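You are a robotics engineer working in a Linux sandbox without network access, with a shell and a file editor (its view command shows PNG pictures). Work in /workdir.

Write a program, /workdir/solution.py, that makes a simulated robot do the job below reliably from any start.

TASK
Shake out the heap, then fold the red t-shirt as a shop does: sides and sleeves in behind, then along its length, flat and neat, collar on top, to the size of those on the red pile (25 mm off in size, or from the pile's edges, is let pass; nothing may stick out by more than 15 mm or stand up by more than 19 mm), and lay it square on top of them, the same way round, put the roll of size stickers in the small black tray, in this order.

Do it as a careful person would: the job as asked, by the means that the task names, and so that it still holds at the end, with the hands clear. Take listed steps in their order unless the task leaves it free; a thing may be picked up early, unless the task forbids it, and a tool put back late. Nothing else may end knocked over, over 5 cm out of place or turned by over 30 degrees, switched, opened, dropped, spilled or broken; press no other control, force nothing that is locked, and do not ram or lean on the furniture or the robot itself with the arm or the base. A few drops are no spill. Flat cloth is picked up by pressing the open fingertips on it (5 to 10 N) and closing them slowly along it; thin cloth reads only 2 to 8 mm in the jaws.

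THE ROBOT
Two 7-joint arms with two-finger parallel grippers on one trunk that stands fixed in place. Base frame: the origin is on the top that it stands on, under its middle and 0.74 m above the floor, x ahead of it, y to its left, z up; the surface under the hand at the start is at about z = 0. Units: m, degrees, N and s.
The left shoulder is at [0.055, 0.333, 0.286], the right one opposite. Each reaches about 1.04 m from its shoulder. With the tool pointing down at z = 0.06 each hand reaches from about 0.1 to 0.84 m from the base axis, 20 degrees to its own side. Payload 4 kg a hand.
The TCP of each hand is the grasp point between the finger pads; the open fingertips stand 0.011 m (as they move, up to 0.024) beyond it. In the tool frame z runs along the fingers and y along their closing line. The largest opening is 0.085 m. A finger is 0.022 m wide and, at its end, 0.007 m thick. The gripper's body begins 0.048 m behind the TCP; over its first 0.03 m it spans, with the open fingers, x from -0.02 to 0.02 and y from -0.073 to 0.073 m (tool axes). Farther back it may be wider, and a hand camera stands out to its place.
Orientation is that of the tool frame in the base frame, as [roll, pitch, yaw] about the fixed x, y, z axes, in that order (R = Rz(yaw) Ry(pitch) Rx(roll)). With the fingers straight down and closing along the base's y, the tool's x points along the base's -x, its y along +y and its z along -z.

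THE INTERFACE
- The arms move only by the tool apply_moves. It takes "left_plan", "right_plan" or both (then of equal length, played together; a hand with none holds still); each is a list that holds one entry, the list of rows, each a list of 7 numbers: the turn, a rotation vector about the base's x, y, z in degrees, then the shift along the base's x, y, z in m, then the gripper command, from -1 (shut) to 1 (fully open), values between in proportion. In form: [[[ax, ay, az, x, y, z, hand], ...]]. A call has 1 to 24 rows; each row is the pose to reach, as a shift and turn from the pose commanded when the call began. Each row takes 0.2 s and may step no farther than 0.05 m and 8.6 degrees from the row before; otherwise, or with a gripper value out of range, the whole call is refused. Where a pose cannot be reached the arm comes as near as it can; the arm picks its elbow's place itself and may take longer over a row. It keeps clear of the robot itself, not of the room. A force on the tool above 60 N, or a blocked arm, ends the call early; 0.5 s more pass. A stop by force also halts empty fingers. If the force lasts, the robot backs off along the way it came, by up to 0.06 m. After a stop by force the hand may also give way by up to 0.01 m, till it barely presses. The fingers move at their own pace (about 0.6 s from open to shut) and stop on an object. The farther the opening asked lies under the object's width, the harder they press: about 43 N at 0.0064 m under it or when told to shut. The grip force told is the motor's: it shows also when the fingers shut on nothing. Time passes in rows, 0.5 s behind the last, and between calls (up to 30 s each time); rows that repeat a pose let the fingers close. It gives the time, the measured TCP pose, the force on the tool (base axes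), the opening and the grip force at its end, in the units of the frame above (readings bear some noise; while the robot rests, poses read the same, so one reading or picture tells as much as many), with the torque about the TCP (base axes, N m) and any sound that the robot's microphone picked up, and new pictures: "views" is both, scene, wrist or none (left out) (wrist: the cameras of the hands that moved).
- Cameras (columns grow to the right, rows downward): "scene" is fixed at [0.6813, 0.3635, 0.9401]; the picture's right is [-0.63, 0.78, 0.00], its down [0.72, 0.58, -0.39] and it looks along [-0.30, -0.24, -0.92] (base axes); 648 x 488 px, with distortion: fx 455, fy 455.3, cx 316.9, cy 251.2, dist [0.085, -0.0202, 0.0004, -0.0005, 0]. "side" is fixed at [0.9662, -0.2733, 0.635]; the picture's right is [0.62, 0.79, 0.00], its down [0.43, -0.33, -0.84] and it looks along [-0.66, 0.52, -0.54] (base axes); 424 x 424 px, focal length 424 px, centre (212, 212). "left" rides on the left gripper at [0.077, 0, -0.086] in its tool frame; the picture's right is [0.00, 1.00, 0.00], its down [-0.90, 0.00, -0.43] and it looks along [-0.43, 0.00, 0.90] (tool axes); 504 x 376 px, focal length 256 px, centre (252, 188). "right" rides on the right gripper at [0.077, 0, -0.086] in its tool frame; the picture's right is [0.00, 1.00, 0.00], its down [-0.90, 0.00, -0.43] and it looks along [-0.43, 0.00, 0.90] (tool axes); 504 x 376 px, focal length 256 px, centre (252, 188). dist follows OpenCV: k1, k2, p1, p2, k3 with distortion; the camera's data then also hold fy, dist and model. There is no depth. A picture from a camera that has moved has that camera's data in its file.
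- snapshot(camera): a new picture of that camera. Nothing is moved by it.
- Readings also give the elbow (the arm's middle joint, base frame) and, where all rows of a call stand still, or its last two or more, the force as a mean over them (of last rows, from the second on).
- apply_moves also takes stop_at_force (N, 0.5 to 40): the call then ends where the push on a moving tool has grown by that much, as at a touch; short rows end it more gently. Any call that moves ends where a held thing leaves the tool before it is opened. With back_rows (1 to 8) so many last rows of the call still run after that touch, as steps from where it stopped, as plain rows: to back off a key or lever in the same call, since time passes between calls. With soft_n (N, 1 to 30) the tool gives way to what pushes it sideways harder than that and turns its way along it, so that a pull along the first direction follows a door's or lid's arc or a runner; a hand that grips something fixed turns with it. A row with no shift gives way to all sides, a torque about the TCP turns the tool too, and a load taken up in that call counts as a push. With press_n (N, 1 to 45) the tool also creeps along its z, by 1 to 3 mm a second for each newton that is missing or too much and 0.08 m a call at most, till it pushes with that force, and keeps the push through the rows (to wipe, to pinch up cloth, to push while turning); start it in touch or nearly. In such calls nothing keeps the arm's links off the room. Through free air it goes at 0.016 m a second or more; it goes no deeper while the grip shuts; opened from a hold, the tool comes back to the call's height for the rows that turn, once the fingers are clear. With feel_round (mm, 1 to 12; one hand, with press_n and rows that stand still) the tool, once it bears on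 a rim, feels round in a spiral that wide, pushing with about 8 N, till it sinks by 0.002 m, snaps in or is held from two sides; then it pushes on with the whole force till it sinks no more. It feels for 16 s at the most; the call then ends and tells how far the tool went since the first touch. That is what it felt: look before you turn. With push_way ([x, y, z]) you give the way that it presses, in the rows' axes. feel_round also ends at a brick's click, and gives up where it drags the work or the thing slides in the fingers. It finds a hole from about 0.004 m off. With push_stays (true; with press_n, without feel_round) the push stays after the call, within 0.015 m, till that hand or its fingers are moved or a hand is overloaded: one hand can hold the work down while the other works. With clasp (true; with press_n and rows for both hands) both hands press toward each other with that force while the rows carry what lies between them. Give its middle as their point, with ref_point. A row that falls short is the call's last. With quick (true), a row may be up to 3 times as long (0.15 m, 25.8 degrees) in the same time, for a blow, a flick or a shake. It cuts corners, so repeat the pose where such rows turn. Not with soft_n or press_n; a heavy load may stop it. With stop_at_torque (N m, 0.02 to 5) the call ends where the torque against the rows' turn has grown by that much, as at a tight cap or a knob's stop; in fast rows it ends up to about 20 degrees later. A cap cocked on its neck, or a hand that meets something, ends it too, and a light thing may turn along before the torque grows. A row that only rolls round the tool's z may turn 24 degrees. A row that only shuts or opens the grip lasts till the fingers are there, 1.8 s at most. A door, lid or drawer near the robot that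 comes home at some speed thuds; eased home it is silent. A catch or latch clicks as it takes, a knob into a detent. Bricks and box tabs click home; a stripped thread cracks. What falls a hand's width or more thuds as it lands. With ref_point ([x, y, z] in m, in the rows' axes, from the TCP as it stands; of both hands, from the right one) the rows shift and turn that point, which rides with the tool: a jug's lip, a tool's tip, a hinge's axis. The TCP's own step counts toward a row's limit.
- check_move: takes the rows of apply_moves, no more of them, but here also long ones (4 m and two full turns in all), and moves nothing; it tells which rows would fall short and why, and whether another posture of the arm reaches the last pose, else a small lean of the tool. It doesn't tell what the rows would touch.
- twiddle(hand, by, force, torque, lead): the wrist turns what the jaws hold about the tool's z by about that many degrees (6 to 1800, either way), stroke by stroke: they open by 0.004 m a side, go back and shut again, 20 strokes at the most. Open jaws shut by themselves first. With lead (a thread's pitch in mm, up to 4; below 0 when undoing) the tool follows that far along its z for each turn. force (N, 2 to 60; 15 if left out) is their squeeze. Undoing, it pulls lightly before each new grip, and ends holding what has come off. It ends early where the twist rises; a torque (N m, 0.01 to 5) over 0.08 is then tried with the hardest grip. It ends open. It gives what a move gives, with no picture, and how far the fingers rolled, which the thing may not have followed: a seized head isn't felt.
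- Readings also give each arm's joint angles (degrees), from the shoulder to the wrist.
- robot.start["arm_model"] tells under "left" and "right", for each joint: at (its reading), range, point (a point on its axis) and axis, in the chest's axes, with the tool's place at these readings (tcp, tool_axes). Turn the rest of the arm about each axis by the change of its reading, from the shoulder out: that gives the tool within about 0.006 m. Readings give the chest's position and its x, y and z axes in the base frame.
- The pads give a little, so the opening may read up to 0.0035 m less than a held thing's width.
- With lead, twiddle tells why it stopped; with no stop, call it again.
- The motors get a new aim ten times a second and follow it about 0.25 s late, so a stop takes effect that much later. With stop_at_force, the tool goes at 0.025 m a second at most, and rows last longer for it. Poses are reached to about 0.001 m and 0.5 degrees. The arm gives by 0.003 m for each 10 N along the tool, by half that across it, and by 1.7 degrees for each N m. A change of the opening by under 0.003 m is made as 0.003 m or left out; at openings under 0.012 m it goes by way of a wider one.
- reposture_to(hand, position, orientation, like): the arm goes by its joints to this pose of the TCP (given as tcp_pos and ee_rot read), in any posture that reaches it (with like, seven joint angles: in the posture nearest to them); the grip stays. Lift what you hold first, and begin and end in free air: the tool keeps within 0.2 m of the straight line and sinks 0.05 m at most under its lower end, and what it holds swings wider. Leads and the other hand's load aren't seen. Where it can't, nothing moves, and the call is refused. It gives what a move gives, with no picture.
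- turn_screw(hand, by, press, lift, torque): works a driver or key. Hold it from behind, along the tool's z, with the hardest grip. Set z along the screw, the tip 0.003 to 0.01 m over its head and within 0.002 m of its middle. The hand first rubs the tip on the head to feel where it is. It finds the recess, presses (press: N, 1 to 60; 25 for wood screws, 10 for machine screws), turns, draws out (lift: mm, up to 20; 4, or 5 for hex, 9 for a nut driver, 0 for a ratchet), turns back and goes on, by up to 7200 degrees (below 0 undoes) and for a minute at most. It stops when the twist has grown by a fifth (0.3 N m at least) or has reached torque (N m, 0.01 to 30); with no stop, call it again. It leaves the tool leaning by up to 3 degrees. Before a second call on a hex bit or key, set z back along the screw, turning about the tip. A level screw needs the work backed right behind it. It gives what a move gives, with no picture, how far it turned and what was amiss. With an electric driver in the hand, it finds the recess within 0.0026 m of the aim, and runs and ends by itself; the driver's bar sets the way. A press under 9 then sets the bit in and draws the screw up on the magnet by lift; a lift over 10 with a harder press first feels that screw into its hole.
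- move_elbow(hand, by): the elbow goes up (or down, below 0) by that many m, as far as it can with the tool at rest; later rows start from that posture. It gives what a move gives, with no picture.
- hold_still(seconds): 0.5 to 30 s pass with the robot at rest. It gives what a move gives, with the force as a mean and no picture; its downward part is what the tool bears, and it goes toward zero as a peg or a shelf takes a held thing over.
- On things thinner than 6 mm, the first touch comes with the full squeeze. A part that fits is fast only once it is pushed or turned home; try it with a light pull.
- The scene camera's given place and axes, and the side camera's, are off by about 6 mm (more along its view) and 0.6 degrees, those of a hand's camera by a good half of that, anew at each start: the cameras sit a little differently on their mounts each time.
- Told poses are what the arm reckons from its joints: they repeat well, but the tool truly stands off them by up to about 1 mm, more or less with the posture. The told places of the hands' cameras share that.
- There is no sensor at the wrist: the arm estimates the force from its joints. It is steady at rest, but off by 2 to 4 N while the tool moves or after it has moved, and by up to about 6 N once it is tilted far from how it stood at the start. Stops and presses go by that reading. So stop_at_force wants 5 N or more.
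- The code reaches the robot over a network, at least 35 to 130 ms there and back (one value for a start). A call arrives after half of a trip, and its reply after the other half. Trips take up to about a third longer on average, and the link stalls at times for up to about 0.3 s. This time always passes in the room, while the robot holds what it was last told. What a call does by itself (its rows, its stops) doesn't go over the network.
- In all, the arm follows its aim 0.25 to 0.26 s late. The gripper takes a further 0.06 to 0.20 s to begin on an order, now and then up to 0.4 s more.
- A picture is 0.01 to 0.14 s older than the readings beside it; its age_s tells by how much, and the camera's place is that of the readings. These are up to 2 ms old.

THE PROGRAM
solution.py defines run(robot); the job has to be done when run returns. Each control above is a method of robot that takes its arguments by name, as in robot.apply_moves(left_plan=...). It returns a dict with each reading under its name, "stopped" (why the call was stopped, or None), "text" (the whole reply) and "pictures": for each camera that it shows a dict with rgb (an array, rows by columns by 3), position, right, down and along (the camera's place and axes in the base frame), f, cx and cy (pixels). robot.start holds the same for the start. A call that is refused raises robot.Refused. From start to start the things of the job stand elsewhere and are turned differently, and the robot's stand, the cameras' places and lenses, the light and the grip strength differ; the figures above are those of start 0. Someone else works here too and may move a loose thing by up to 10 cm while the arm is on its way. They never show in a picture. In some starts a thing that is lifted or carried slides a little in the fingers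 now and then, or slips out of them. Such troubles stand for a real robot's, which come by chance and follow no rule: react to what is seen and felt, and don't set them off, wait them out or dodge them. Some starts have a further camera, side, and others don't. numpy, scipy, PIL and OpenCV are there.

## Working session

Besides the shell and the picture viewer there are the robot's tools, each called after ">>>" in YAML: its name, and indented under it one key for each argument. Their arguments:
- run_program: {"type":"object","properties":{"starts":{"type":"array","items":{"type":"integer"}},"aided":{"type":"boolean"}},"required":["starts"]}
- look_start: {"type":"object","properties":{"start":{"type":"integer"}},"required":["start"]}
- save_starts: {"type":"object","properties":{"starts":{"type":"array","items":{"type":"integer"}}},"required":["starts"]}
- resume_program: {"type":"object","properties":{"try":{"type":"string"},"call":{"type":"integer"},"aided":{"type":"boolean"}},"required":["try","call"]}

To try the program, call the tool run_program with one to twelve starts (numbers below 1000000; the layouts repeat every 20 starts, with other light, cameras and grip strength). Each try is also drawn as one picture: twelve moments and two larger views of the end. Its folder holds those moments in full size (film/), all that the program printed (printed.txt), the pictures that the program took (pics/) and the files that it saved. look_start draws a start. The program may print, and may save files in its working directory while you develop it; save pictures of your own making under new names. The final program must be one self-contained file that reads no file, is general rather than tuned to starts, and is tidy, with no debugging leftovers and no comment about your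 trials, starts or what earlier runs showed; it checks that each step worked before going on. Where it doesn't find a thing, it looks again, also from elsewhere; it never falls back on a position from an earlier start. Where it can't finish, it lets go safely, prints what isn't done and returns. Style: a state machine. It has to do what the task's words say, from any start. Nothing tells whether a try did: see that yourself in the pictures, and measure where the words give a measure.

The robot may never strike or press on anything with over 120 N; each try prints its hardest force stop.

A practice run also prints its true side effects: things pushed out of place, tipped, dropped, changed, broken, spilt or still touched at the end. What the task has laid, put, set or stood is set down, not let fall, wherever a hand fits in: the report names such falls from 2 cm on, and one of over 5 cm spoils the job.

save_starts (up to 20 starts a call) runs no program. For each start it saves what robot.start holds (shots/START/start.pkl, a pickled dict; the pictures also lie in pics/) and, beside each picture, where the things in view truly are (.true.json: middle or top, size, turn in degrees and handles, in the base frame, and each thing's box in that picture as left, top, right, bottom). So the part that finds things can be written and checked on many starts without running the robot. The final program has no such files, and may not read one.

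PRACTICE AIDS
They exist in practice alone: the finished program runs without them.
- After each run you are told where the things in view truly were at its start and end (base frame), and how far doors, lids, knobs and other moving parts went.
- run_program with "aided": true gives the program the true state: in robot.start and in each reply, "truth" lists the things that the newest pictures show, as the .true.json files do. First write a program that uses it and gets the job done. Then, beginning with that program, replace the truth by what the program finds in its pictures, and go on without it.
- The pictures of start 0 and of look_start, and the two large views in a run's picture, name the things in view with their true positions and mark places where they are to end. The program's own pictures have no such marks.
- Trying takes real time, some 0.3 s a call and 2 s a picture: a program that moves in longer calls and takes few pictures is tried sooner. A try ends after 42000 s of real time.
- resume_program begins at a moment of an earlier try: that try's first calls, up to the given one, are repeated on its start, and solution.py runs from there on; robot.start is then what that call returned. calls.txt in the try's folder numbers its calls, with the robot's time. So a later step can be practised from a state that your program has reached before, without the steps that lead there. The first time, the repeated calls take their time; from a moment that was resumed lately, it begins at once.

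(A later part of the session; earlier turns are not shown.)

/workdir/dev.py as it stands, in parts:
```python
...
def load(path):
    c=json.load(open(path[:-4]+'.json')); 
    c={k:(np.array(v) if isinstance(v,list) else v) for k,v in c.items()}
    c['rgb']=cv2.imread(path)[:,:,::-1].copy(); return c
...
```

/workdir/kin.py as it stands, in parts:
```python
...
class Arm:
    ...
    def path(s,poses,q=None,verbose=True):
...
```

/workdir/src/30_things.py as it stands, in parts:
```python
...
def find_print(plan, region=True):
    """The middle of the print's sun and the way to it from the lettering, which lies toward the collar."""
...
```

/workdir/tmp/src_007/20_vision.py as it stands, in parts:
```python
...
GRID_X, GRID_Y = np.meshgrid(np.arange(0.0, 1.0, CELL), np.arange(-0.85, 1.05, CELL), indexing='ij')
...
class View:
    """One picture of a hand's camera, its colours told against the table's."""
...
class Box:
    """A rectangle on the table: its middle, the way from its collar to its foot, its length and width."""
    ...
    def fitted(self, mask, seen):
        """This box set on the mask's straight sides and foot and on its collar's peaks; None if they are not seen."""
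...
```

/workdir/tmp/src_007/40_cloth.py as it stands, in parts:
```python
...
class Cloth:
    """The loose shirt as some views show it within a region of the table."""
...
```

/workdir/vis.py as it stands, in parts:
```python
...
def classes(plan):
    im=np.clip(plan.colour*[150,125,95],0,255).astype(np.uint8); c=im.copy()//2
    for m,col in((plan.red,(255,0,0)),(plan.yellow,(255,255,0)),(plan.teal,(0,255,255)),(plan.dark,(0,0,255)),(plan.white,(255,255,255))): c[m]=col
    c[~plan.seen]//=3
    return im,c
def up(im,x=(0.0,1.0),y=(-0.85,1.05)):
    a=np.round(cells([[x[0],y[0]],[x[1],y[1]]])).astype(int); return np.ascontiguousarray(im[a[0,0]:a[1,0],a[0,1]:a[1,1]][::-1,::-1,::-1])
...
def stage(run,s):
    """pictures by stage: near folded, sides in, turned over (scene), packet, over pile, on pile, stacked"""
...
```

```bash
cd /workdir && cat src/40_cloth.py src/55_small.py src/dbg.py vis.py sh.py
```

```text
# The flat shirt, as (down from the collar's peaks, across from the middle).
NECK = [(0.025, 0.0), (0.019, 0.042), (0.0, 0.076), (0.013, 0.094)]
SEAM, CUFF_TOP, CUFF_LOW, ARMPIT, HEM = (0.056, 0.218), (0.155, 0.384), (0.278, 0.31), (0.263, 0.257), (0.672, 0.252)
LETTERS_DOWN, SUN_DOWN = 0.172, 0.252


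def trace(corners, side=1, step=0.01):
    """Evenly spaced points along a line through corners, on one side of the shirt."""
    corners = np.array(corners) * [1, side]
    way = np.r_[0, np.cumsum(np.linalg.norm(np.diff(corners, axis=0), axis=1))]
    at = np.arange(0, way[-1], step)
    return np.c_[np.interp(at, way, corners[:, 0]), np.interp(at, way, corners[:, 1])]


def frame_through(marks, places):
    """The shirt's frame that puts two of its points on two places, as well as can be."""
    marks, places = np.array(marks), np.array(places)[:, :2]
    way = along(heading(places[1] - places[0]) - heading(marks[1] - marks[0]))
    return Box(places.mean(0) - marks.mean(0) @ np.array([way, normal(way)]), way, 0, 0)


class Cloth:
    """The loose shirt as some views show it within a region of the table."""

    def __init__(self, views, region, z=0.003):
        plans = [view.plan(z) for view in views]
        for plan in plans:
            plan.seen &= region
        self.plan = Plan.merge(plans)
        self.seen = self.plan.seen
        parts = blobs(self.plan.cloth(), 0.003)
        self.mask = parts[0] if parts else np.zeros_like(self.seen)
        for plan in plans:
            self.mask &= ~plan.seen | morph(plan.cloth(), cv2.MORPH_DILATE, 0.005)
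        self.sure = morph(self.seen, cv2.MORPH_ERODE, 0.0075)
        rim = outline(self.mask)
        self.rim = rim[sample(self.sure, rim) > 0.5]
        marks = np.ones(self.mask.shape, np.uint8)
        marks[tuple(np.round(cells(self.rim)).astype(int).T)] = 0
        self.to_rim = cv2.distanceTransform(marks, cv2.DIST_L2, 5) * CELL

    def fit(self, shape, guess, shift, turn):
        """Lay an outline on the cloth's rim, near a guess. Gives the frame and the mean miss."""
        costs = np.where(self.sure, np.minimum(self.to_rim, 0.025), 0.01).astype(np.float32)
        pivot = shape.mean(0)
        centre, angle = guess.at(*pivot), heading(guess.way)
        for count in (10, 3, 3):
            steps = np.linspace(-1, 1, 2 * count + 1)
            shifts = np.stack(np.meshgrid(steps, steps), -1).reshape(-1, 2) * shift + centre
            angles = angle + turn * np.linspace(-1, 1, min(2 * count + 1, 13))
            misses = np.array([sample(costs, shifts[:, None] + (shape - pivot) @ np.array([along(a), along(a + 90)])).mean(1)
                               for a in angles])
            i, j = np.unravel_index(misses.argmin(), misses.shape)
            centre, angle, shift, turn = shifts[j], angles[i], 1.2 * shift / count, turn / 4
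        frame = Box(centre - pivot @ np.array([along(angle), along(angle + 90)]), along(angle), 0, 0)
        return frame, float(misses.min())

    def tip(self, way, near=None, reach=1.0):
        """The point of the rim farthest along way (within reach of near); None if there is no rim."""
        rim = self.rim if near is None else self.rim[np.linalg.norm(self.rim - near, axis=1) < reach]
        if len(rim) == 0:
            return None
        lead = rim @ unit(way)
        best = rim[lead.argmax()]
        return rim[(lead > lead.max() - 0.003) & (np.linalg.norm(rim - best, axis=1) < 0.02)].mean(0)

    def inward(self, point, radius=0.04):
        """The way from a point of the rim into the cloth."""
        close = self.mask & (np.linalg.norm(GRID - point, axis=-1) < radius)
        return unit(GRID[close].mean(0) - point) if close.any() else np.zeros(2)

    def lobes(self):
        """The bits that stand out from a heap, those that stand out most first."""
        middle = GRID[self.mask].mean(0)
        reach = np.linalg.norm(self.rim - middle, axis=1)
        tips = []
        for i in np.argsort(-reach):
            if all(np.linalg.norm(self.rim[i] - tip) > 0.07 for tip in tips):
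                tips.append(self.rim[i])
        return tips

    def shows_letters(self, frame):
        patch = polygon([frame.at(LETTERS_DOWN + a, b) for a, b in ((-0.04, -0.1), (-0.04, 0.1), (0.04, 0.1), (0.04, -0.1))])
        return area(self.plan.white & self.mask & patch) > 0.0005

    def approach(self, finder, near, state):
        """Find a small thing and look at it from close by until two looks agree."""
        last = None
        for _ in range(4):
            found = self.seek(finder, near)
            if found is None:
                break
            last, near = near, getattr(found, 'middle', found)
            if np.linalg.norm(near - last) < 0.04:
                return found
        raise Trouble('the roll or the tray is not found', state)

    def carry_roll(self, near, goal, floor, height, state):
        """Take the roll by its sides and set it down at goal, on a floor of this height."""
        roll = self.approach(find_roll, near, state)
        far = max((roll, goal), key=lambda p: np.linalg.norm(p - SHOULDER['left'][:2]))
        yaw, lean = stance('left', above(far, 0.003), heading(far - SHOULDER['left'][:2]) + 90, 180)
        slant = 0.012 * np.radians(lean)

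        def at(p, z, **more):
            return to(above(p + slant, z), lean=lean, **more)

        view, = self.look(left=at(roll, 0.08, yaw=yaw, gap=WIDE))
        again = find_roll(view)
        if again is None or np.linalg.norm(again - roll) > 0.015:
            raise Trouble('the roll has moved', state)
        self.move({'left': [at(again, 0.003), to(gap=ROLL_SIZE - 0.004, rows=4), to(rows=2)]}, 0.15)
        show(self.arms, 'roll')
        held = self.arms.width('left') > ROLL_SIZE - 0.0035 or self.arms.reply['left_gripper_force'] > 5
        log('roll grip', self.arms.reply['left_gripper_force'])
        if held:
            held = self.move({'left': [at(again, height), at(goal, height), at(goal, floor + 0.012)]}, 0.2)
            self.move({'left': at(self.arms.tip('left')[:2] - slant, floor + 0.0025, rows=2)}, 0.1)
        self.let_go(['left'], gap=ROLL_SIZE + 0.014, rise=0.08)
        if not held:
            raise Trouble('the roll was not carried', state)

    def carry_tray(self, near, goal, turn, state):
        """Take the tray by its right wall and set it down at goal, passing in front of the basket."""
        tray = self.approach(find_tray, near, state)
        self.tray_home = self.tray_home or tray
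        wall = along(wrap(heading(tray.way), -75, 90))
        turn = 0.0 if turn is None else wrap(turn - heading(tray.way), 0, 90)
        reach = TRAY_SIZE / 2 - 0.002
        begin, end = tray.middle + reach * wall, goal + reach * along(heading(wall) + turn)
        yaw = heading(wall) + 270
        lean = max((least_lean('left', above(p, 0.01), way=normal(wall)) for p in (begin, end)),
                   key=lambda v: 0 if v is None else np.linalg.norm(v))
        lean = np.zeros(2) if lean is None else lean
        view, = self.look(left=to(above(begin, 0.11), yaw, 0.034, lean))
        again = find_tray(view)
        if again is not None and np.linalg.norm(again.middle - tray.middle) > 0.012:
            raise Trouble('the tray has moved', state)
        log('tray again', again and again.middle - tray.middle)
        self.move({'left': [to(above(begin, 0.011), lean=lean), to(gap=0.0, rows=3), to(rows=2)]}, 0.15)
        show(self.arms, 'tray')
        held = self.holds('left')
        if held:
            corner = np.array([max(begin[0], end[0]), min(begin[1], end[1])])
            held = self.move({'left': [to(above(begin, 0.018), lean=lean), to(above(corner, 0.018), lean=lean),
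                                       to(above(end, 0.018), yaw + turn, lean=lean), to(above(end, 0.011), lean=lean, rows=2)]}, 0.2)
        self.let_go(['left'])
        if not held:
            raise Trouble('the tray was not carried', state)

    def roll_berth(self):
        return np.array([self.table_edge - 0.05, self.basket[1] + 0.04])

    def tray_berth(self):
        return np.array([self.table_edge - 0.172, self.basket[1] + 0.095])

    def clear_roll(self):
        self.carry_roll([self.table_edge - 0.12, self.basket[1] - 0.17], self.roll_berth(), 0.0, 0.012, 'clear_roll')
        return 'clear_tray'

    def clear_tray(self):
        self.carry_tray(self.basket - [0.0, 0.15], self.tray_berth(), None, 'clear_tray')
        return 'gather'

    def return_tray(self):
        self.carry_tray(self.tray_berth(), self.tray_home.middle, heading(self.tray_home.way), 'return_tray')
        return 'stow_roll'

    def stow_roll(self):
        tray = self.approach(find_tray, self.tray_home.middle, 'stow_roll')
        self.carry_roll(self.roll_berth(), tray.middle, 0.004, TRAY_TOP + 0.014, 'stow_roll')
        return 'done'


import time
LOG = open('log.txt', 'w')
T0 = time.time()
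def log(*a):
    print(*[np.round(x, 3).tolist() if isinstance(x, np.ndarray) else (round(x, 3) if isinstance(x, float) else x) for x in a], file=LOG); LOG.flush()
def show(arms, tag=''):
    L = arms.reply
    log(tag, 't=%.1f real=%.0f' % (L['clock'], time.time() - T0), *[(h[0], np.round(arms.tip(h), 3).tolist(), L[h+'_force'], L[h+'_grip_width'], round(L[h+'_joint angles'][2])) for h in HANDS], L.get('stopped') or '')
    for t in L.get('truth', []) or []:
        if t.get('name') == 'red t-shirt': log('    ', t['own_corners'], 'neck', t['neck'], 'top', t['top_z'], 'open', t['lies_open'])

_move = Arms.move
def _logged(self, ways, *a, **k):
    ok = _move(self, ways, *a, **k)
    odd = [l[:200] for l in self.reply['text'].split('\n') if l and ':' not in l[:24] and 'joints allow' not in l]
    if not ok or (odd and 'press_n' not in k): log('  ! move', ok, list(ways), 't=%.1f' % self.reply['clock'], self.reply['stopped'], odd[:3], *([] if ok else [self.reply[h + '_joint angles'] for h in ways]))
    return ok
Arms.move = _logged

import pickle, base64
RESUME = None
def remember(job, state):
    d = {k: (('box', vars(v)) if isinstance(v, Box) else v) for k, v in vars(job).items() if k not in ('robot', 'arms', 'move', 'seen')}
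    with open('states.txt', 'a') as f:
        print(state, job.arms.reply['clock'], base64.b64encode(pickle.dumps((state, d, dict(job.arms.gap), dict(VARIANT)))).decode(), file=f)
def restore(job):
    if RESUME is None: return None
    state, d, gap, variant = pickle.loads(base64.b64decode(RESUME[0]))
    for k, v in d.items(): setattr(job, k, Box(**v[1]) if isinstance(v, tuple) and isinstance(v[0], str) and v[0] == 'box' else v)
    job.arms.gap.update(gap); VARIANT.clear(); VARIANT.update(variant); VARIANT.update(RESUME[1])
    return state
import sys,time,re,ast,warnings; warnings.simplefilter('ignore')
from dev import *
for f in sorted(glob.glob('/workdir/src/[1-4]*.py')): exec(open(f).read())
def classes(plan):
    im=np.clip(plan.colour*[150,125,95],0,255).astype(np.uint8); c=im.copy()//2
    for m,col in((plan.red,(255,0,0)),(plan.yellow,(255,255,0)),(plan.teal,(0,255,255)),(plan.dark,(0,0,255)),(plan.white,(255,255,255))): c[m]=col
    c[~plan.seen]//=3
    return im,c
def up(im,x=(0.0,1.0),y=(-0.85,1.05)):
    a=np.round(cells([[x[0],y[0]],[x[1],y[1]]])).astype(int); return np.ascontiguousarray(im[a[0,0]:a[1,0],a[0,1]:a[1,1]][::-1,::-1,::-1])
def pics(run,s,h): return sorted(glob.glob(f'/workdir/runs/{run:03d}_start{s}/pics/*_{h}.png'))
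def pair(run,s,k,x=(0.1,0.85),y=None,z=0.005):
    """merged top view of the k-th reply that has both hand cameras"""
    F=[f for f in pics(run,s,'left') if os.path.exists(f.replace('left','right'))]
    P=Plan.merge([View(load(F[k].replace('left',h)),0.085).plan(z) for h in HANDS]); c=(load(F[k])['position'][1]+load(F[k].replace('left','right'))['position'][1])/2
    return lab(up(classes(P)[0],x,y or (c-0.44,c+0.44)),f'{s} {F[k][-12:-9]}')
def pairs(run,s): return [f for f in pics(run,s,'left') if os.path.exists(f.replace('left','right'))]
def stage(run,s):
    """pictures by stage: near folded, sides in, turned over (scene), packet, over pile, on pile, stacked"""
    out={}; F=pairs(run,s); P={f:(load(f),load(f.replace('left','right'))) for f in F}
    looks=[f for f in F[4:] if all(0.5<p['position'][2]<0.56 for p in P[f]) and int(f[-12:-9])>55 and not os.path.exists(f.replace('left','scene'))]
    sc=[f for f in F if os.path.exists(f.replace('left','scene')) and int(f[-12:-9])>55]
    before=[f for f in looks if not sc or f<sc[0]]
    if before: out['near']=before[0]
    if len(before)>1: out['strip']=before[-1]
    if sc: out['turned']=sc[0]; out['packet']=[f for f in F if f>sc[0]][0]
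    if len(sc)>2: out['over'],out['on']=sc[1:3]; out['stacked']=[f for f in F if f>sc[2]][0]
    return out
def top(f,hands,z,x,y,k=2,name=''):
    P=Plan.merge([View(load(f.replace('left',h)),0.085).plan(z) for h in hands])
    return lab(cv2.resize(up(classes(P)[0],x,y),None,fx=k,fy=k),name)
def grid(T,n,path='/workdir/tmp/a.png'):
    h=min(t.shape[0] for t in T); w=min(t.shape[1] for t in T); T=[t[:h,:w] for t in T]; T+=[T[0]*0]*(-len(T)%n)
    cv2.imwrite(path,np.vstack([np.hstack(T[i:i+n]) for i in range(0,len(T),n)]))
def runs(run): return sorted(int(d.split('start')[1]) for d in glob.glob(f'/workdir/runs/{run:03d}_start*'))
"""sh.py RUN STAGE [starts]: sheet of top views"""
from vis import *
run,what=int(sys.argv[1]),sys.argv[2]; T=[]
for s in (map(int,sys.argv[3:]) if len(sys.argv)>3 else runs(run)):
    f=stage(run,s).get(what)
    if not f: continue
    l,r=load(f)['position'],load(f.replace('left','right'))['position']
    if what in('near','strip'): c=(l[1]+r[1])/2; T.append(top(f,HANDS,0.004,(0.16,0.8 if what=='near' else 0.58),(c-0.4,c+0.4),1.45,str(s))); n=3
    if what=='packet': T.append(top(f,['left'],0.01,(0.17,0.6),(l[1]-0.25,l[1]+0.25),1.75,str(s))); n=4
    if what=='stacked':
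        L=[x for x in open(f'runs/{run:03d}_start{s}/log.txt') if x.startswith('found')][0]; p=[float(x) for x in re.findall(r'-?\d+\.\d+',L)][2:4]
        T.append(top(f,['right'],0.05,(p[0]-0.25,p[0]+0.24),(p[1]-0.22,p[1]+0.22),2,str(s))); n=4
grid(T,n)
```

```bash
cd /workdir && cat src/10_motion.py src/20_vision.py
```

```text
import cv2
import numpy as np
from scipy import ndimage
from scipy.spatial import cKDTree
from scipy.spatial.transform import Rotation

HANDS = ('left', 'right')
SIDE = {'left': 1.0, 'right': -1.0}
SHOULDER = {'left': np.array([0.06, 0.33, 0.286]), 'right': np.array([0.06, -0.33, 0.286])}
UPPER_ARM, FOREARM, WRIST_TO_TIP = 0.42, 0.314, 0.334
TIP = 0.024          # the shut fingertips stand this far beyond the TCP
WIDE = 0.085
POINT_DOWN = Rotation.from_euler('xyz', [180, 0, 180], degrees=True)


def unit(v):
    v = np.asarray(v, float)
    return v / (np.linalg.norm(v) + 1e-12)


def heading(v):
    return float(np.degrees(np.arctan2(v[1], v[0])))


def along(degrees):
    return np.array([np.cos(np.radians(degrees)), np.sin(np.radians(degrees))])


def normal(v):
    return np.array([-v[1], v[0]])


def wrap(angle, centre=0.0, period=360.0):
    return centre + (angle - centre + period / 2) % period - period / 2


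def above(p, z):
    return np.array([p[0], p[1], z])


def tool_rotation(yaw, lean):
    """The tool pointing down, turned by yaw, then leaning by the level vector lean (degrees)."""
    tip = Rotation.from_rotvec(np.radians([lean[1], -lean[0], 0.0]))
    return tip * Rotation.from_euler('z', yaw, degrees=True) * POINT_DOWN


def reaches(hand, p, leans):
    """For each lean: can the arm put its fingertips at p, with its elbow up?"""
    angle = np.radians(np.linalg.norm(leans, axis=1)) + 1e-9
    axis = np.c_[np.radians(leans) * (np.sin(angle) / angle)[:, None], -np.cos(angle)]
    wrist = p - WRIST_TO_TIP * axis - SHOULDER[hand]
    span, radius = np.linalg.norm(wrist, axis=1), np.hypot(wrist[:, 0], wrist[:, 1])
    bend = (span ** 2 + FOREARM ** 2 - UPPER_ARM ** 2) / (2 * span * FOREARM)
    slope = np.arctan2(wrist[:, 2], radius) - np.arccos(np.clip(bend, -1, 1))
    forearm = np.c_[wrist[:, :2] * (np.cos(slope) / radius)[:, None], np.sin(slope)]
    straight = (forearm * axis).sum(1) > np.cos(np.radians(108))
    return (span > 0.265) & (span < 0.705) & (radius > 0.10) & straight


LEAN_STEPS = np.array(sorted(np.arange(-45, 120, 0.5), key=abs))


def least_lean(hand, p, lean=(0.0, 0.0), way=None):
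    """The lean nearest to the wanted one, changed along way, with which p is in reach (or None)."""
    outward = unit((p - SHOULDER[hand])[:2])
    way = outward if way is None else way * np.sign(way @ outward + 1e-9)
    leans = np.asarray(lean) + LEAN_STEPS[:, None] * way
    good = reaches(hand, p, leans)
    return leans[good.argmax()] if good.any() else None


def wrist_roll(hand, p, yaw, lean):
    """About where the arm's last joint stands in this pose; it ends at 175 degrees either way."""
    wrist = (p - SHOULDER[hand])[:2] - WRIST_TO_TIP * np.radians(lean)
    return 180 + SIDE[hand] * (heading(wrist) - yaw + 0.3 * (lean @ normal(unit(wrist))))


def to(p=None, yaw=None, gap=None, lean=None, rows=1):
    """A waypoint of the fingertips; what is left out stays, but a new place is met upright if it can be."""
    if lean is None and p is not None:
        lean = (0.0, 0.0)
    return {'p': p, 'yaw': yaw, 'lean': lean, 'gap': gap, 'rows': rows}


class Arms:
    """Moves the fingertips of one or both hands through waypoints."""

    def __init__(self, robot):
        self.robot = robot
        self.reply = robot.start
        self.gap = {h: self.width(h) if self.width(h) > 0.016 else 0.0 for h in HANDS}

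    def width(self, hand):
        return self.reply[hand + '_grip_width']

    def force(self, hand):
        return np.array(self.reply[hand + '_force'])

    def tcp(self, hand):
        turn = Rotation.from_euler('xyz', self.reply[hand + '_ee_rot'], degrees=True)
        return np.array(self.reply[hand + '_tcp_pos']), turn

    def state(self, hand):
        """x, y, z of the fingertips, yaw, lean (two numbers) and opening."""
        p, turn = self.tcp(hand)
        axis = turn.apply([0, 0, 1])
        lean = unit(axis[:2]) * np.degrees(np.arccos(np.clip(-axis[2], -1, 1)))
        yaw = -np.degrees((tool_rotation(0, lean).inv() * turn).as_rotvec()[2])
        return np.r_[p + TIP * axis, wrap(yaw, 160 * SIDE[hand]), lean, self.gap[hand]]

    def tip(self, hand):
        return self.state(hand)[:3]

    def unwind(self, hand, state):
        """Go to a state in the elbow-up posture that all other moves count on."""
        azimuth = -SIDE[hand] * heading(state[:3] - SHOULDER[hand])
        like = [azimuth, 15, 0, 85, 0, 80, wrap(180 - azimuth - SIDE[hand] * state[3])]
        place, turn = self.pose(hand, state)
        self.reply = self.robot.reposture_to(hand=hand, position=place.tolist(), like=like,
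                                             orientation=turn.as_euler('xyz', degrees=True).tolist())

    def keep_elbow_up(self, hand):
        """Bring back an elbow that has swung aside, if the hand is open and in free air."""
        if abs(self.reply[hand + '_joint angles'][2]) > 40 and self.gap[hand] > 0.06 and self.tip(hand)[2] > 0.28:
            log('unwinding', hand, self.reply[hand + '_joint angles'])
            try:
                self.unwind(hand, self.state(hand))
            except self.robot.Refused:
                pass

    @staticmethod
    def pose(hand, state):
        lean = least_lean(hand, state[:3], state[4:6])
        turn = tool_rotation(state[3], state[4:6] if lean is None else lean)
        return state[:3] - TIP * turn.apply([0, 0, 1]), turn

    def leg(self, begin, end, step, turn, least):
        """Evenly spaced rows from one state of the hands to the next."""
        share = np.linspace(0, 1, 17)
        cost = np.full(len(share) - 1, 1e-6)
        for h in begin:
            poses = [self.pose(h, begin[h] + u * (end[h] - begin[h])) for u in share]
            cost = np.maximum(cost, [max(np.linalg.norm(b[0] - a[0]) / step, np.degrees((b[1] * a[1].inv()).magnitude()) / turn)
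                                     for a, b in zip(poses, poses[1:])])
        total = np.r_[0, np.cumsum(cost)]
        count = max(least, int(np.ceil(total[-1])))
        shares = np.interp(np.arange(1, count + 1) / count, total / total[-1], share)
        return [{h: begin[h] + u * (end[h] - begin[h]) for h in begin} for u in shares]

    def move(self, ways, speed=0.24, views=None, **options):
        """Run the waypoints of each hand in step. False if the move was stopped or fell short."""
        ways = {h: w if isinstance(w, list) else [w] for h, w in ways.items()}
        quick = speed > 0.25
        now = {h: self.state(h) for h in ways}
        rows = []
        for i in range(max(len(w) for w in ways.values())):
            goal, least = {h: s.copy() for h, s in now.items()}, 1
            for h, way in ways.items():
                point = way[i] if i < len(way) else to()
                least = max(least, point['rows'])
                for key, part in (('p', slice(0, 3)), ('yaw', 3), ('lean', slice(4, 6)), ('gap', 6)):
                    if point[key] is not None:
                        goal[h][part] = point[key]
            rows += self.leg(now, goal, 0.2 * speed, 17.0 if quick else 7.6, least)
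            now = goal
        if quick:
            options['quick'] = True
        while rows:
            rows = self.play(rows, 3 if quick else 1, views, options)
            if self.reply['stopped']:
                return False
        return 'press_n' in options or all(np.linalg.norm(self.tip(h) - now[h][:3]) < 0.015 for h in ways)

    def play(self, rows, scale, views, options):
        """Send as many rows as one call takes; gives back the rest."""
        origin = {h: self.tcp(h) for h in rows[0]}
        last, plans, rest = dict(origin), {h: [] for h in origin}, list(rows)
        for _ in range(24):
            poses = {h: self.pose(h, rest[0][h]) for h in origin}
            turns = {h: (poses[h][1] * last[h][1].inv()).as_rotvec() for h in origin}
            excess = max(max(np.linalg.norm(poses[h][0] - last[h][0]) / 0.0498, np.degrees(np.linalg.norm(turns[h])) / 8.5)
                         for h in origin) / scale
            share = 1 / np.ceil(max(excess, 1))
            for h, (p, turn) in origin.items():
                last[h] = (last[h][0] + share * (poses[h][0] - last[h][0]), Rotation.from_rotvec(share * turns[h]) * last[h][1])
                self.gap[h] = rest[0][h][6]
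                grip = np.clip(2 * self.gap[h] / WIDE - 1, -1, 1)
                plans[h].append(np.r_[np.degrees((last[h][1] * turn.inv()).as_rotvec()), last[h][0] - p, grip].tolist())
            if share == 1:
                rest.pop(0)
            if not rest:
                options = dict(options, views=views) if views else options
                break
        self.reply = self.robot.apply_moves(**{h + '_plan': [plan] for h, plan in plans.items()}, **options)
        return rest


# ---------------------------------------------------------------- seeing

CELL = 0.0025
GRID_X, GRID_Y = np.meshgrid(np.arange(0.0, 1.0, CELL), np.arange(-0.85, 1.05, CELL), indexing='ij')
GRID = np.stack([GRID_X, GRID_Y], -1)
PILE_TOP, TRAY_SIZE, TRAY_TOP, ROLL_SIZE, ROLL_TOP, BASKET_TOP = 0.039, 0.11, 0.025, 0.052, 0.028, 0.10


def cells(points):
    """Row and column of places on the table, as fractions."""
    return (np.asarray(points)[..., :2] - GRID[0, 0]) / CELL


def sample(layer, points):
    at = np.moveaxis(cells(points), -1, 0)
    return ndimage.map_coordinates(layer.astype(np.float32, copy=False), at, order=1, mode='nearest')


def disc(radius):
    n = 2 * int(round(radius / CELL)) + 1
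    return cv2.getStructuringElement(cv2.MORPH_ELLIPSE, (n, n))


def morph(mask, operation, radius):
    return cv2.morphologyEx(mask.astype(np.uint8), operation, disc(radius)) > 0


def polygon(points):
    mask = np.zeros(GRID_X.shape, np.uint8)
    cv2.fillPoly(mask, [np.round(cells(points)[:, ::-1]).astype(np.int32)], 1)
    return mask > 0


def blobs(mask, least_area):
    """The connected parts of a mask, largest first."""
    count, labels, stats, _ = cv2.connectedComponentsWithStats(mask.astype(np.uint8))
    order = sorted(range(1, count), key=lambda i: -stats[i, 4])
    return [labels == i for i in order if stats[i, 4] * CELL ** 2 >= least_area]


def outline(mask):
    found, _ = cv2.findContours(mask.astype(np.uint8), cv2.RETR_EXTERNAL, cv2.CHAIN_APPROX_NONE)
    return np.vstack(found)[:, 0, ::-1] * CELL + GRID[0, 0] if found else np.zeros((0, 2))


def filled(mask):
    found, _ = cv2.findContours(mask.astype(np.uint8), cv2.RETR_EXTERNAL, cv2.CHAIN_APPROX_SIMPLE)
    return cv2.drawContours(np.zeros(mask.shape, np.uint8), found, -1, 1, -1) > 0


def area(mask):
    return float(mask.sum()) * CELL ** 2


class View:
    """One picture of a hand's camera, its colours told against the table's."""

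    def __init__(self, picture, gap):
        self.origin = np.array(picture['position'], float)
        self.axes = np.array([picture['right'], picture['down'], picture['along']], float)
        self.focal, self.middle = picture['f'], np.array([picture['cx'], picture['cy']], float)
        rgb = cv2.GaussianBlur(np.asarray(picture['rgb'], np.float32), (0, 0), 0.6) + 6
        row, column = np.indices(rgb.shape[:2])
        ahead, aside = (row - self.middle[1]) / self.focal, np.abs(column - self.middle[0]) / self.focal
        clear = (ahead < 0.09) | ((gap > 0.08) & ((ahead < 0.14) | ((aside < 0.3) & (ahead < 0.62))))
        tone = self.tones(rgb)
        wood = clear & (np.abs(tone[..., 0] - 0.2) < 0.2) & (np.abs(tone[..., 1] - 0.35) < 0.22) & (rgb[..., 1] > 60)
        table = np.median(rgb[wood], axis=0) if wood.sum() > 500 else np.array([160.0, 130.0, 95.0])
        self.image = np.dstack([rgb / table, clear]).astype(np.float32)

    @staticmethod
    def tones(rgb):
        """Red over green, green over blue, and brightness, as logarithms."""
        r, g, b = np.moveaxis(np.log(np.maximum(rgb, 1e-3)), -1, 0)
        return np.stack([r - g, g - b, g], -1)

    def pixels(self, points):
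        local = (np.asarray(points) - self.origin) @ self.axes.T
        return self.middle + self.focal * local[..., :2] / np.maximum(local[..., 2:], 1e-3)

    def shadow(self, points, z=0.0):
        """Where points in the air seem to lie on the level z."""
        rays = np.asarray(points) - self.origin
        return (self.origin + rays * ((z - self.origin[2]) / np.minimum(rays[:, 2], -0.01))[:, None])[:, :2]

    def hide(self, points, radius=0.0):
        """Blind the view to all that the hull of these points covers."""
        depth = (np.asarray(points) - self.origin) @ self.axes[2]
        front = depth > 0.03
        rim = np.array([along(a) for a in range(0, 360, 45)])
        spots = self.pixels(np.asarray(points)[front])[:, None] + (self.focal * radius / depth[front])[:, None, None] * rim
        if front.any():
            clear = np.ascontiguousarray(self.image[..., 3])
            cv2.fillConvexPoly(clear, cv2.convexHull(np.clip(spots, -5000, 5000).reshape(-1, 2).astype(np.int32)), 0)
            self.image[..., 3] = clear

    def plan(self, z=0.0):
        """The picture as it looks from straight above, if all in it lay at the level z."""
        at = self.pixels(np.dstack([GRID, np.full(GRID_X.shape, z)])).astype(np.float32)
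        image = cv2.remap(self.image, at[..., 0], at[..., 1], cv2.INTER_LINEAR)
        slant = np.linalg.norm(GRID - self.origin[:2], axis=-1) / (self.origin[2] - z)
        return Plan(image[..., :3], (image[..., 3] > 0.99) & (slant < 1.6), slant)


class Plan:
    """A map of the table: which cells are seen, and their kinds of colour."""

    def __init__(self, colour, seen, slant):
        self.colour, self.seen, self.slant = colour, seen, slant
        warm, yellow, light = np.moveaxis(View.tones(colour), -1, 0)
        self.red = seen & (warm > 0.33) & (yellow < 0.25)
        self.yellow = seen & (((yellow > 0.4) & (light > -0.3)) | ((yellow > 0.17) & (light > 0.1)))
        self.teal = seen & (warm < -0.5)
        grey = seen & (warm < 0.2) & (warm + yellow < -0.24)
        self.dark = ((grey & (light < -0.1)) | (seen & (light < -1.05))) & ~self.teal & ~self.red
        self.white = seen & (colour[..., 2] > 1.3) & (colour[..., 0] > 1.0) & (yellow < 0)

    @staticmethod
    def merge(plans):
        """Each cell from the view that sees it most nearly from above."""
        slants = np.array([np.where(p.seen, p.slant, np.inf) for p in plans])
        colour = np.take_along_axis(np.array([p.colour for p in plans]), slants.argmin(0)[None, ..., None], 0)[0]
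        return Plan(colour, np.isfinite(slants.min(0)), slants.min(0))

    def cloth(self):
        """All that is red shirt, with its print."""
        red = morph(self.red, cv2.MORPH_OPEN, CELL)
        near = cv2.distanceTransform((~red).astype(np.uint8), cv2.DIST_L2, 3) * CELL < 0.12
        inked = (self.yellow | self.teal | self.dark) & near
        parts = blobs(morph(red | inked, cv2.MORPH_CLOSE, 0.005), 0.0004)
        return filled(sum((p for p in parts if area(p & red) > 0.15 * area(p)), np.zeros(red.shape, int)) > 0)


class Box:
    """A rectangle on the table: its middle, the way from its collar to its foot, its length and width."""

    def __init__(self, middle, way, length, width):
        self.middle, self.way, self.length, self.width = np.asarray(middle), np.asarray(way), length, width

    @staticmethod
    def around(mask, way):
        """The rectangle that a mask fills, its length as near to way as can be."""
        points = GRID[mask]
        turn = cv2.minAreaRect(outline(mask).astype(np.float32))[2]
        way = along(wrap(turn, heading(way), 90))
        frame = np.array([way, normal(way)])
        low, high = np.percentile(points @ frame.T, [0.3, 99.7], axis=0)
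        return Box((low + high) / 2 @ frame, way, *(high - low + CELL))

    def at(self, down, across):
        return self.middle + down * self.way + across * normal(self.way)

    def local(self, points):
        return (np.asarray(points) - self.middle) @ np.array([self.way, normal(self.way)]).T

    def corners(self, margin=0.0):
        return np.array([self.at(a * (self.length / 2 + margin), b * (self.width / 2 + margin))
                         for a, b in ((-1, -1), (-1, 1), (1, 1), (1, -1))])

    def edge(self, mask, seen, axis, sign, reach=0.05):
        """Where the mask ends along one side: rows of (place along that side, distance from the middle)."""
        half = np.array([self.length, self.width]) / 2
        places, depths = np.linspace(-0.8, 0.8, 25) * half[1 - axis], half[axis] + np.arange(-reach, reach, 0.001)
        local = np.zeros((len(places), len(depths), 2))
        local[..., axis], local[..., 1 - axis] = sign * depths, places[:, None]
        points = self.middle + local @ np.array([self.way, normal(self.way)])
        outside = sample(mask, points) < 0.5
        first = outside.argmax(1)
        good = (first > 0) & (sample(seen, points[np.arange(len(places)), np.minimum(first + 4, len(depths) - 1)]) > 0.9)
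        return np.c_[places, depths[first]][good]

    def fitted(self, mask, seen):
        """This box set on the mask's straight sides and foot and on its collar's peaks; None if they are not seen."""
        box = self
        for _ in range(3):
            edges = {(axis, sign): box.edge(mask, seen, axis, sign) for axis in (0, 1) for sign in (-1, 1)}
            if min(len(e) for e in edges.values()) < 6:
                return None
            slopes = [(1 if axis else -1) * sign * (e[6:, 1] - e[:-6, 1]) / (e[6:, 0] - e[:-6, 0])
                      for (axis, sign), e in edges.items() if (axis, sign) != (0, -1)]
            collar, foot = np.percentile(edges[0, -1][:, 1], 92), np.median(edges[0, 1][:, 1])
            right, left = np.median(edges[1, -1][:, 1]), np.median(edges[1, 1][:, 1])
            way = along(heading(box.way) + np.degrees(np.median(np.concatenate(slopes + [[0.0]]))))
            box = Box(box.at((foot - collar) / 2, (left - right) / 2), way, collar + foot, left + right)
        return box
```

```bash
cd /workdir && grep -v '^     ' runs/008_start3/log.txt | cut -c1-230 | head -50; echo ------; grep -v '^     ' runs/008_start14/log.txt | cut -c1-260 | sed -n '/fold_near/,$p' | head -45; ls runs/008_start3/pics | grep png | tr '\n' ' '
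```

```text
== survey
== find_things
unwinding left [25.8, 25.3, 44.7, 51.9, -6.0, 106.3, -76.2]
unwinding right [44.3, 17.9, 58.4, 60.3, -4.0, 106.9, -78.8]
found [0.502, 0.343] [0.48, -0.399] 10.427 0.349 0.273 [0.51, 0.502] 0.778
== clear_roll
roll t=33.5 real=120 ('l', [0.642, 0.337, 0.003], [-0.4, 0.6, 2.1], 0.0475, -23) ('r', [0.461, -0.342, 0.461], [0.8, 0.1, -1.3], 0.0852, 7) 
roll grip 0.1
TROUBLE the roll was not carried
== clear_roll
roll t=46.6 real=161 ('l', [0.734, 0.304, 0.003], [-0.4, -2.4, 0.3], 0.052, -24) ('r', [0.461, -0.342, 0.461], [0.6, 0.2, -1.2], 0.0852, 7) 
roll grip 18.2
== clear_tray
tray again None
tray t=61.2 real=211 ('l', [0.524, 0.294, 0.011], [0.0, -0.5, -2.3], 0.0029, -20) ('r', [0.461, -0.342, 0.461], [0.8, -0.6, -1.0], 0.0852, 7) 
== gather
unwinding left [40.1, 18.2, 53.5, 69.2, -14.6, 99.3, -80.7]
lobes [0.136, 0.122, 0.121]
tip [0.422, -0.137] [0.422, -0.135] [0.483, 0.876] -119.434 [0.0, 0.0]
pinched t=92.3 real=855 ('l', [0.36, 0.552, 0.38], [0.7, -1.6, 0.2], 0.0848, -3) ('r', [0.433, -0.119, 0.004], [1.9, -0.4, 7.0], 0.0048, -28) 
== shake
shaken t=98.4 real=1201 ('l', [0.36, 0.553, 0.38], [0.5, 0.0, -0.1], 0.0848, -3) ('r', [0.471, 0.215, 0.881], [-1.9, 0.0, 2.1], 0.0048, -40) 
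trailing t=104.7 real=1625 ('l', [0.415, 0.194, 0.376], [-0.1, 0.4, 0.3], 0.0848, -32) ('r', [0.4, -0.385, 0.33], [1.4, 0.6, -0.5], 0.0043, -35) 
tip [0.45, 0.155] [0.451, 0.159] [0.188, -0.982] 83.346 [0.0, 0.0]
pinched t=114.0 real=2200 ('l', [0.457, 0.141, 0.001], [1.1, -1.0, 8.0], 0.0067, -38) ('r', [0.4, -0.384, 0.33], [1.3, 0.5, -0.3], 0.0043, -35) 
== spread
stretched t=119.7 real=2585 ('l', [0.658, 0.391, 0.601], [0.5, -3.9, -0.1], 0.0065, -42) ('r', [0.657, -0.353, 0.6], [-0.9, 0.1, -2.3], 0.0043, -36) 
laid t=126.7 real=2959 ('l', [0.258, 0.392, 0.039], [-0.3, -1.1, 0.0], 0.006, -26) ('r', [0.26, -0.342, 0.059], [1.3, 1.4, -0.7], 0.0043, -28) 
== take_shoulder
unwinding right [-93.1, -29.4, -99.6, 72.9, -26.6, 88.9, -13.5]
diagonal t=139.7 real=3628 ('l', [0.258, 0.392, 0.039], [0.1, -0.2, -0.2], 0.006, -26) ('r', [0.427, -0.039, 0.376], [-0.3, -0.5, -0.3], 0.0852, 2) 
diagonal fit [0.437, -0.173] 145.17 0.005 False
TROUBLE the shirt does not lie with its front up
== give_up
unwinding left [26.5, 20.0, 55.8, 67.8, -16.5, 100.2, -65.5]
gave up t=149.8 real=3821 ('l', [0.48, 0.395, 0.4], [-1.7, -0.7, -1.0], 0.0852, 16) ('r', [0.48, -0.125, 0.4], [0.0, 0.5, -0.7], 0.0852, 20) 
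== return_tray
tray again None
tray t=157.7 real=3853 ('l', [0.621, 0.548, 0.01], [0.9, -0.1, 0.1], 0.0029, -30) ('r', [0.48, -0.126, 0.4], [0.3, 0.3, -0.4], 0.0852, 20) 
== stow_roll
roll t=173.6 real=3924 ('l', [0.727, 0.544, 0.004], [-1.2, -1.3, -0.8], 0.0516, -30) ('r', [0.48, -0.126, 0.4], [0.9, 0.8, -0.3], 0.0852, 20) 
roll grip 18.0
------
== fold_near
corner over t=160.8 real=4998 ('l', [0.467, 0.311, 0.397], [0.7, 2.0, 0.8], 0.0853, 9) ('r', [0.371, -0.239, 0.009], [1.8, 0.1, 2.3], 0.0057, 11) 
hem fold [0.368, 0.356] [0.142, 0.139, 0.134, 0.131, 0.129, 0.132, 0.134] [0.088, 0.088, 0.086, 0.088, 0.091, 0.113, 0.098] far [0.666, 0.372]
edge grips ('left', [0.374, 0.356], 90, [7.0, 0.0]) 0.044
pinched t=167.6 real=5366 ('l', [0.396, 0.356, 0.005], [-1.0, 2.1, 6.3], 0.0036, -13) ('r', [0.371, -0.239, 0.009], [1.8, 0.1, 2.3], 0.0057, 11) 
hung t=172.0 real=5574 ('l', [0.66, 0.365, 0.311], [1.6, 1.4, 0.6], 0.0031, -22) ('r', [0.661, -0.238, 0.311], [1.5, 1.4, 1.1], 0.0031, 14) 
laid again t=175.9 real=5738 ('l', [0.226, 0.365, 0.008], [2.7, 0.1, 3.6], 0.0031, -17) ('r', [0.225, -0.238, 0.008], [2.0, 0.3, 5.0], 0.0031, 9) 
== fold_far
unwinding left [-129.4, -38.6, -70.3, 70.0, -41.3, 117.4, -48.2]
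near folded t=189.7 real=5847 ('l', [0.436, 0.302, 0.42], [0.0, 1.9, 1.6], 0.0853, 3) ('r', [0.435, -0.179, 0.42], [-0.6, 0.7, 1.1], 0.0848, 22) 
far fit [0.36, -0.302] 90.208 0.005 near edge [0.154, 0.143, 0.138, 0.135, 0.135, 0.135, 0.132, 0.139, 0.154]
pinched t=201.7 real=6201 ('l', [0.436, 0.302, 0.42], [-0.2, 1.7, 1.4], 0.0853, 3) ('r', [0.656, -0.159, 0.002], [-0.1, 1.2, 6.8], 0.0044, -49) 
pulled in t=208.4 real=6371 ('l', [0.438, 0.287, 0.42], [0.4, 1.7, 0.3], 0.0853, 2) ('r', [0.439, -0.192, 0.42], [1.6, 1.2, 1.6], 0.0853, 7) 
far grips {'left': (array([0.5934638 , 0.34353628]), 89.87022527181108, array([0., 0.])), 'right': (array([ 0.6311803 , -0.16395925]), -180.12977472818892, array([0., 0.]))} tip [0.649, -0.17] cuff [0.743, -0.146] strip [0.358, -0.302] 89.87
pinched t=216.6 real=6498 ('l', [0.58, 0.344, 0.003], [2.7, 0.7, 6.0], 0.0065, -78) ('r', [0.633, -0.162, 0.003], [1.4, 1.3, 6.7], 0.0052, -8) 
far over t=220.0 real=6643 ('l', [0.421, 0.344, 0.015], [2.0, 1.0, 0.9], 0.006, -82) ('r', [0.316, -0.14, 0.015], [1.2, 0.6, 1.6], 0.0047, -5) 
== fold_length
unwinding left [-49.8, 0.4, -57.4, 81.2, 0.6, 98.5, -97.6]
sides in t=229.6 real=6760 ('l', [0.36, 0.288, 0.42], [0.5, 1.1, 0.7], 0.0853, -57) ('r', [0.358, -0.192, 0.42], [-0.6, -0.8, 0.6], 0.0853, -1) 
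strip [0.363, 0.045] 89.018 0.666 0.277 top [0.327, 0.333, 0.326, 0.324, 0.324, 0.332, 0.321] near [0.147, 0.141, 0.138, 0.136, 0.139, 0.138, 0.137, 0.141, 0.152] far [0.124, 0.131, 0.137, 0.138, 0.142, 0.139, 0.142, 0.141, 0.138]
edge grips ('left', [0.468, -0.278], 179, [9.0, -0.0]) ('right', [0.247, -0.268], -181, [-12.0, 0.0]) 0.046
  ! move False ['left', 'right'] t=232.5 None ['left hand out of reach, approached as far as the arm can: row 7 (row 7: the arm would meet the other arm; short by 0.057 m and 9.0 degrees)'] [42.6, 61.8, -55.3, 42.9, 55.2, 87.0, -83.9] [2.3, 8.6, -12.1, 130.6, 
pinched t=236.8 real=6913 ('l', [0.466, -0.256, 0.006], [0.3, -0.6, 6.5], 0.0031, -51) ('r', [0.247, -0.245, 0.004], [0.7, -0.7, 7.1], 0.0039, -9) 
held at {'left': np.float64(0.034261707391701035), 'right': np.float64(0.041651641735014205)} fold 0.36 drag 0.162
dragged t=240.0 real=7084 ('l', [0.465, -0.457, 0.066], [1.6, 2.0, 0.6], 0.0023, -57) ('r', [0.244, -0.446, 0.069], [0.7, 0.7, 2.3], 0.0039, -7) 
turned over t=244.9 real=7348 ('l', [0.476, 0.234, 0.016], [0.8, 0.6, 0.5], 0.0029, -60) ('r', [0.255, 0.231, 0.017], [0.1, -1.3, 2.4], 0.0039, -8) 
== stack
unwinding left [-28.3, 10.0, -94.4, 81.4, 21.2, 94.0, -63.2]
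TROUBLE the folded shirt is not seen
== give_up
unwinding right [51.1, 22.3, 58.4, 65.8, -19.3, 101.2, -88.7]
gave up t=260.4 real=7522 ('l', [0.48, 0.312, 0.399], [0.8, 0.2, 1.6], 0.0853, -19) ('r', [0.48, -0.208, 0.4], [0.9, -0.5, 0.4], 0.0853, 17) 
== return_tray
tray again None
tray t=268.2 real=7553 ('l', [0.494, 0.45, 0.012], [0.1, 0.8, 1.8], 0.0029, -53) ('r', [0.48, -0.208, 0.4], [0.8, -0.9, 0.7], 0.0853, 17) 
== stow_roll
roll t=288.5 real=7849 ('l', [0.63, 0.446, 0.004], [1.3, 0.6, 0.6], 0.0512, -54) ('r', [0.48, -0.207, 0.4], [-0.1, -1.2, 0.2], 0.0853, 17) 
roll grip 4.7
000_left.png 000_right.png 000_scene.png 000_side.png 005_left.png 005_right.png 006_left.png 006_right.png 010_left.png 012_left.png 016_left.png 017_left.png 018_left.png 019_left.png 026_left.png 028_left.png 034_left.png 034_right.png 037_left.png 037_right.png 038_left.png 038_right.png 041_right.png 050_left.png 052_left.png 064_right.png 069_left.png 069_right.png 072_left.png 073_left.png 078_left.png 079_left.png 081_left.png 
```

```bash
cd /workdir && ls runs/008_start14/pics | grep png | tail -22 | tr '\n' ' '; cat > tmp/b1.py <<'E'
import sys; sys.path.insert(0,'/workdir')
from vis import *
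a=cv2.imread('runs/008_start3/pics/064_right.png'); 
st=stage(8,14); print(st)
b=cv2.imread(st['packet']); c=cv2.imread('runs/008_start3/pics/069_left.png'); d=cv2.imread('runs/008_start3/pics/069_right.png')
cv2.imwrite('tmp/a.png',np.vstack([np.hstack([a,b]),np.hstack([c,d])]))
E
python3 tmp/b1.py
```

```text
043_left.png 056_right.png 059_right.png 070_left.png 081_left.png 081_right.png 092_left.png 092_right.png 100_left.png 100_right.png 108_left.png 108_right.png 108_scene.png 110_left.png 110_right.png 112_left.png 112_right.png 115_left.png 116_left.png 121_left.png 122_left.png 123_left.png {'near': '/workdir/runs/008_start14/pics/081_left.png', 'strip': '/workdir/runs/008_start14/pics/100_left.png', 'turned': '/workdir/runs/008_start14/pics/108_left.png', 'packet': '/workdir/runs/008_start14/pics/110_left.png'}
```

View /workdir/tmp/a.png

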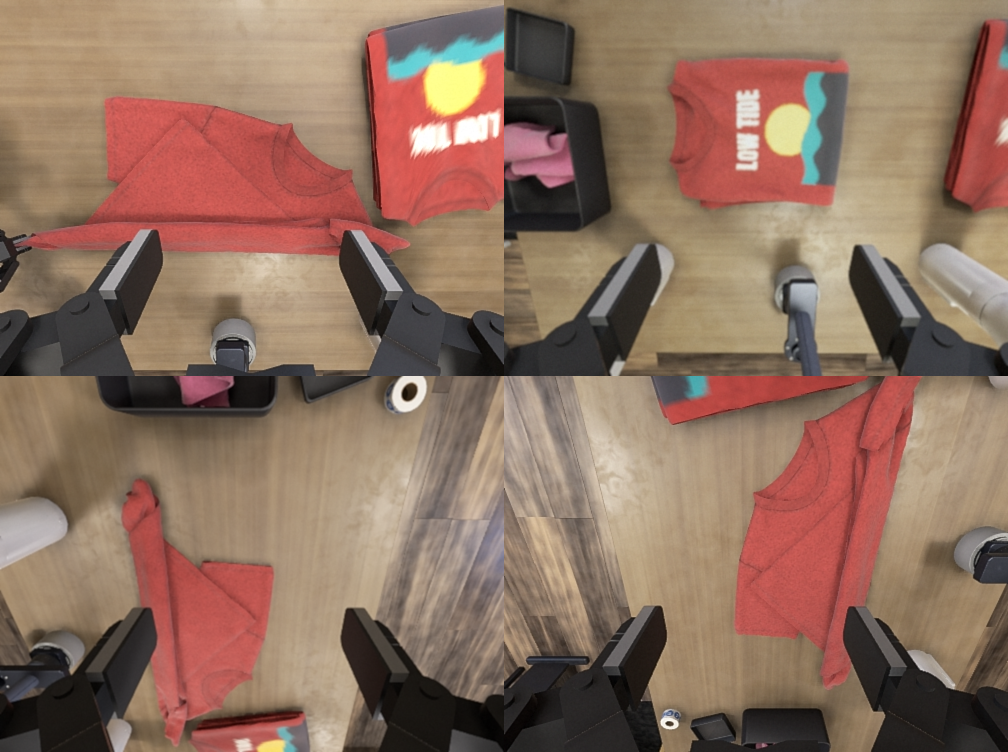

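```bash
cd /workdir && cat src/30_things.py | sed -n 1,60p; cat > tmp/b2.py <<'E'
import sys; sys.path.insert(0,'/workdir')
from vis import *
v=View(load('runs/008_start14/pics/110_left.png'),0.085)
reg=(GRID_X>0.125)&(GRID_X<0.676)&(GRID_Y<0.41)
c=Cloth([v],reg,0.01)
g=Box([0.366,0.08],[0,-1],0.36,0.277)
p=g.fitted(c.mask,c.seen); print(p and vars(p)); print(find_print(c.plan,c.mask))
im,cl=classes(c.plan); cv2.imwrite('tmp/a.png',np.hstack([up(im,(0.1,0.7),(-0.3,0.5)),up(cl,(0.1,0.7),(-0.3,0.5))]))
E
python3 tmp/b2.py
```

```text
def find_roll(view):
    """The middle of the white ring with its dark core."""
    plan = view.plan(ROLL_TOP)
    blue = np.where(plan.seen, np.log(np.maximum(plan.colour[..., 2], 1e-3)), 0).astype(np.float32)
    radius = np.hypot(*(np.indices((37, 37)) - 18)) * CELL

    def mean(layer, inner, outer):
        ring = ((radius >= inner) & (radius <= outer)).astype(np.float32)
        return cv2.filter2D(layer, -1, ring / ring.sum())

    ring = mean(blue, 0.015, 0.024)
    spread = np.sqrt(np.maximum(mean(blue ** 2, 0.015, 0.024) - ring ** 2, 0))
    score = np.minimum(ring - mean(blue, 0, 0.009), ring - mean(blue, 0.034, 0.043)) - spread
    score[(mean(plan.seen.astype(np.float32), 0, 0.03) < 0.98) | (ring < 0.15)] = 0
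    best = np.unravel_index(score.argmax(), score.shape)
    if score[best] < 0.2:
        return None
    near = (np.linalg.norm(GRID - GRID[best], axis=-1) < 0.012) & (score > 0.7 * score[best])
    return GRID[near].mean(0)


def find_tray(view):
    """The dark square that stands free on the table."""
    plan = view.plan(TRAY_TOP - 0.005)
    if not plan.dark.any():
        return None
    part = ndimage.find_objects(plan.seen.astype(int))[0]
    dark = filled(morph(plan.dark, cv2.MORPH_CLOSE, 0.005))
    layers = [layer[part].astype(np.float32) for layer in (dark, plan.seen, plan.seen & ~plan.dark & ~plan.red)]
    offsets = np.moveaxis(np.indices((81, 81)) - 40, 0, -1) * CELL
    angles, scores = np.arange(-45, 45, 3), []
    for angle in angles:
        size = 2 * np.abs(offsets @ np.array([along(angle), along(angle + 90)]).T).max(-1)
        inside = np.clip((TRAY_SIZE - size) / (2 * CELL) + 0.5, 0, 1)
        around = (size < TRAY_SIZE + 0.03) - inside
        solid, seen, clear = (cv2.filter2D(layer, -1, kernel / kernel.sum(), borderType=cv2.BORDER_CONSTANT)
                              for layer, kernel in zip(layers, (inside, inside + around, around)))
        scores.append(np.where((solid > 0.85) & (seen > 0.95) & (clear > 0.62), 2 * solid + clear, 0))
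    scores = np.array(scores)
    if scores.max() == 0:
        return None
    turns, rows, columns = np.nonzero(scores > scores.max() - 0.03)
    way = along(heading(np.mean([along(4 * a) for a in angles[turns]], 0)) / 4)
    return Box(GRID[part][rows, columns].mean(0), way, TRAY_SIZE, TRAY_SIZE)


def find_basket(view, tray):
    """The basket's corner nearest to the work: its far and its right edge."""
    plan = view.plan(BASKET_TOP)
    solid = filled(morph(morph(plan.dark | plan.red, cv2.MORPH_CLOSE, 0.005), cv2.MORPH_OPEN, 0.005))
    beyond = (GRID_Y > tray.middle[1] - 0.05) & (GRID_X > 0.15) & (GRID_X < tray.middle[0] + 0.2)
    rim = view.shadow([above(p, TRAY_TOP) for p in tray.corners(0.015)], BASKET_TOP)
    parts = blobs(solid & beyond & ~polygon(rim), 0.01)
    if not parts:
        return None
    points = GRID[parts[0]]
    right = np.percentile(points[:, 1], 0.5)
    return np.array([np.percentile(points[points[:, 1] < right + 0.08, 0], 99.5), right])
{'middle': array([0.34801061, 0.09285102]), 'way': array([-0.03497447, -0.99938821]), 'length': np.float64(0.3538000000000002), 'width': np.float64(0.28900000000000037)}
None
```

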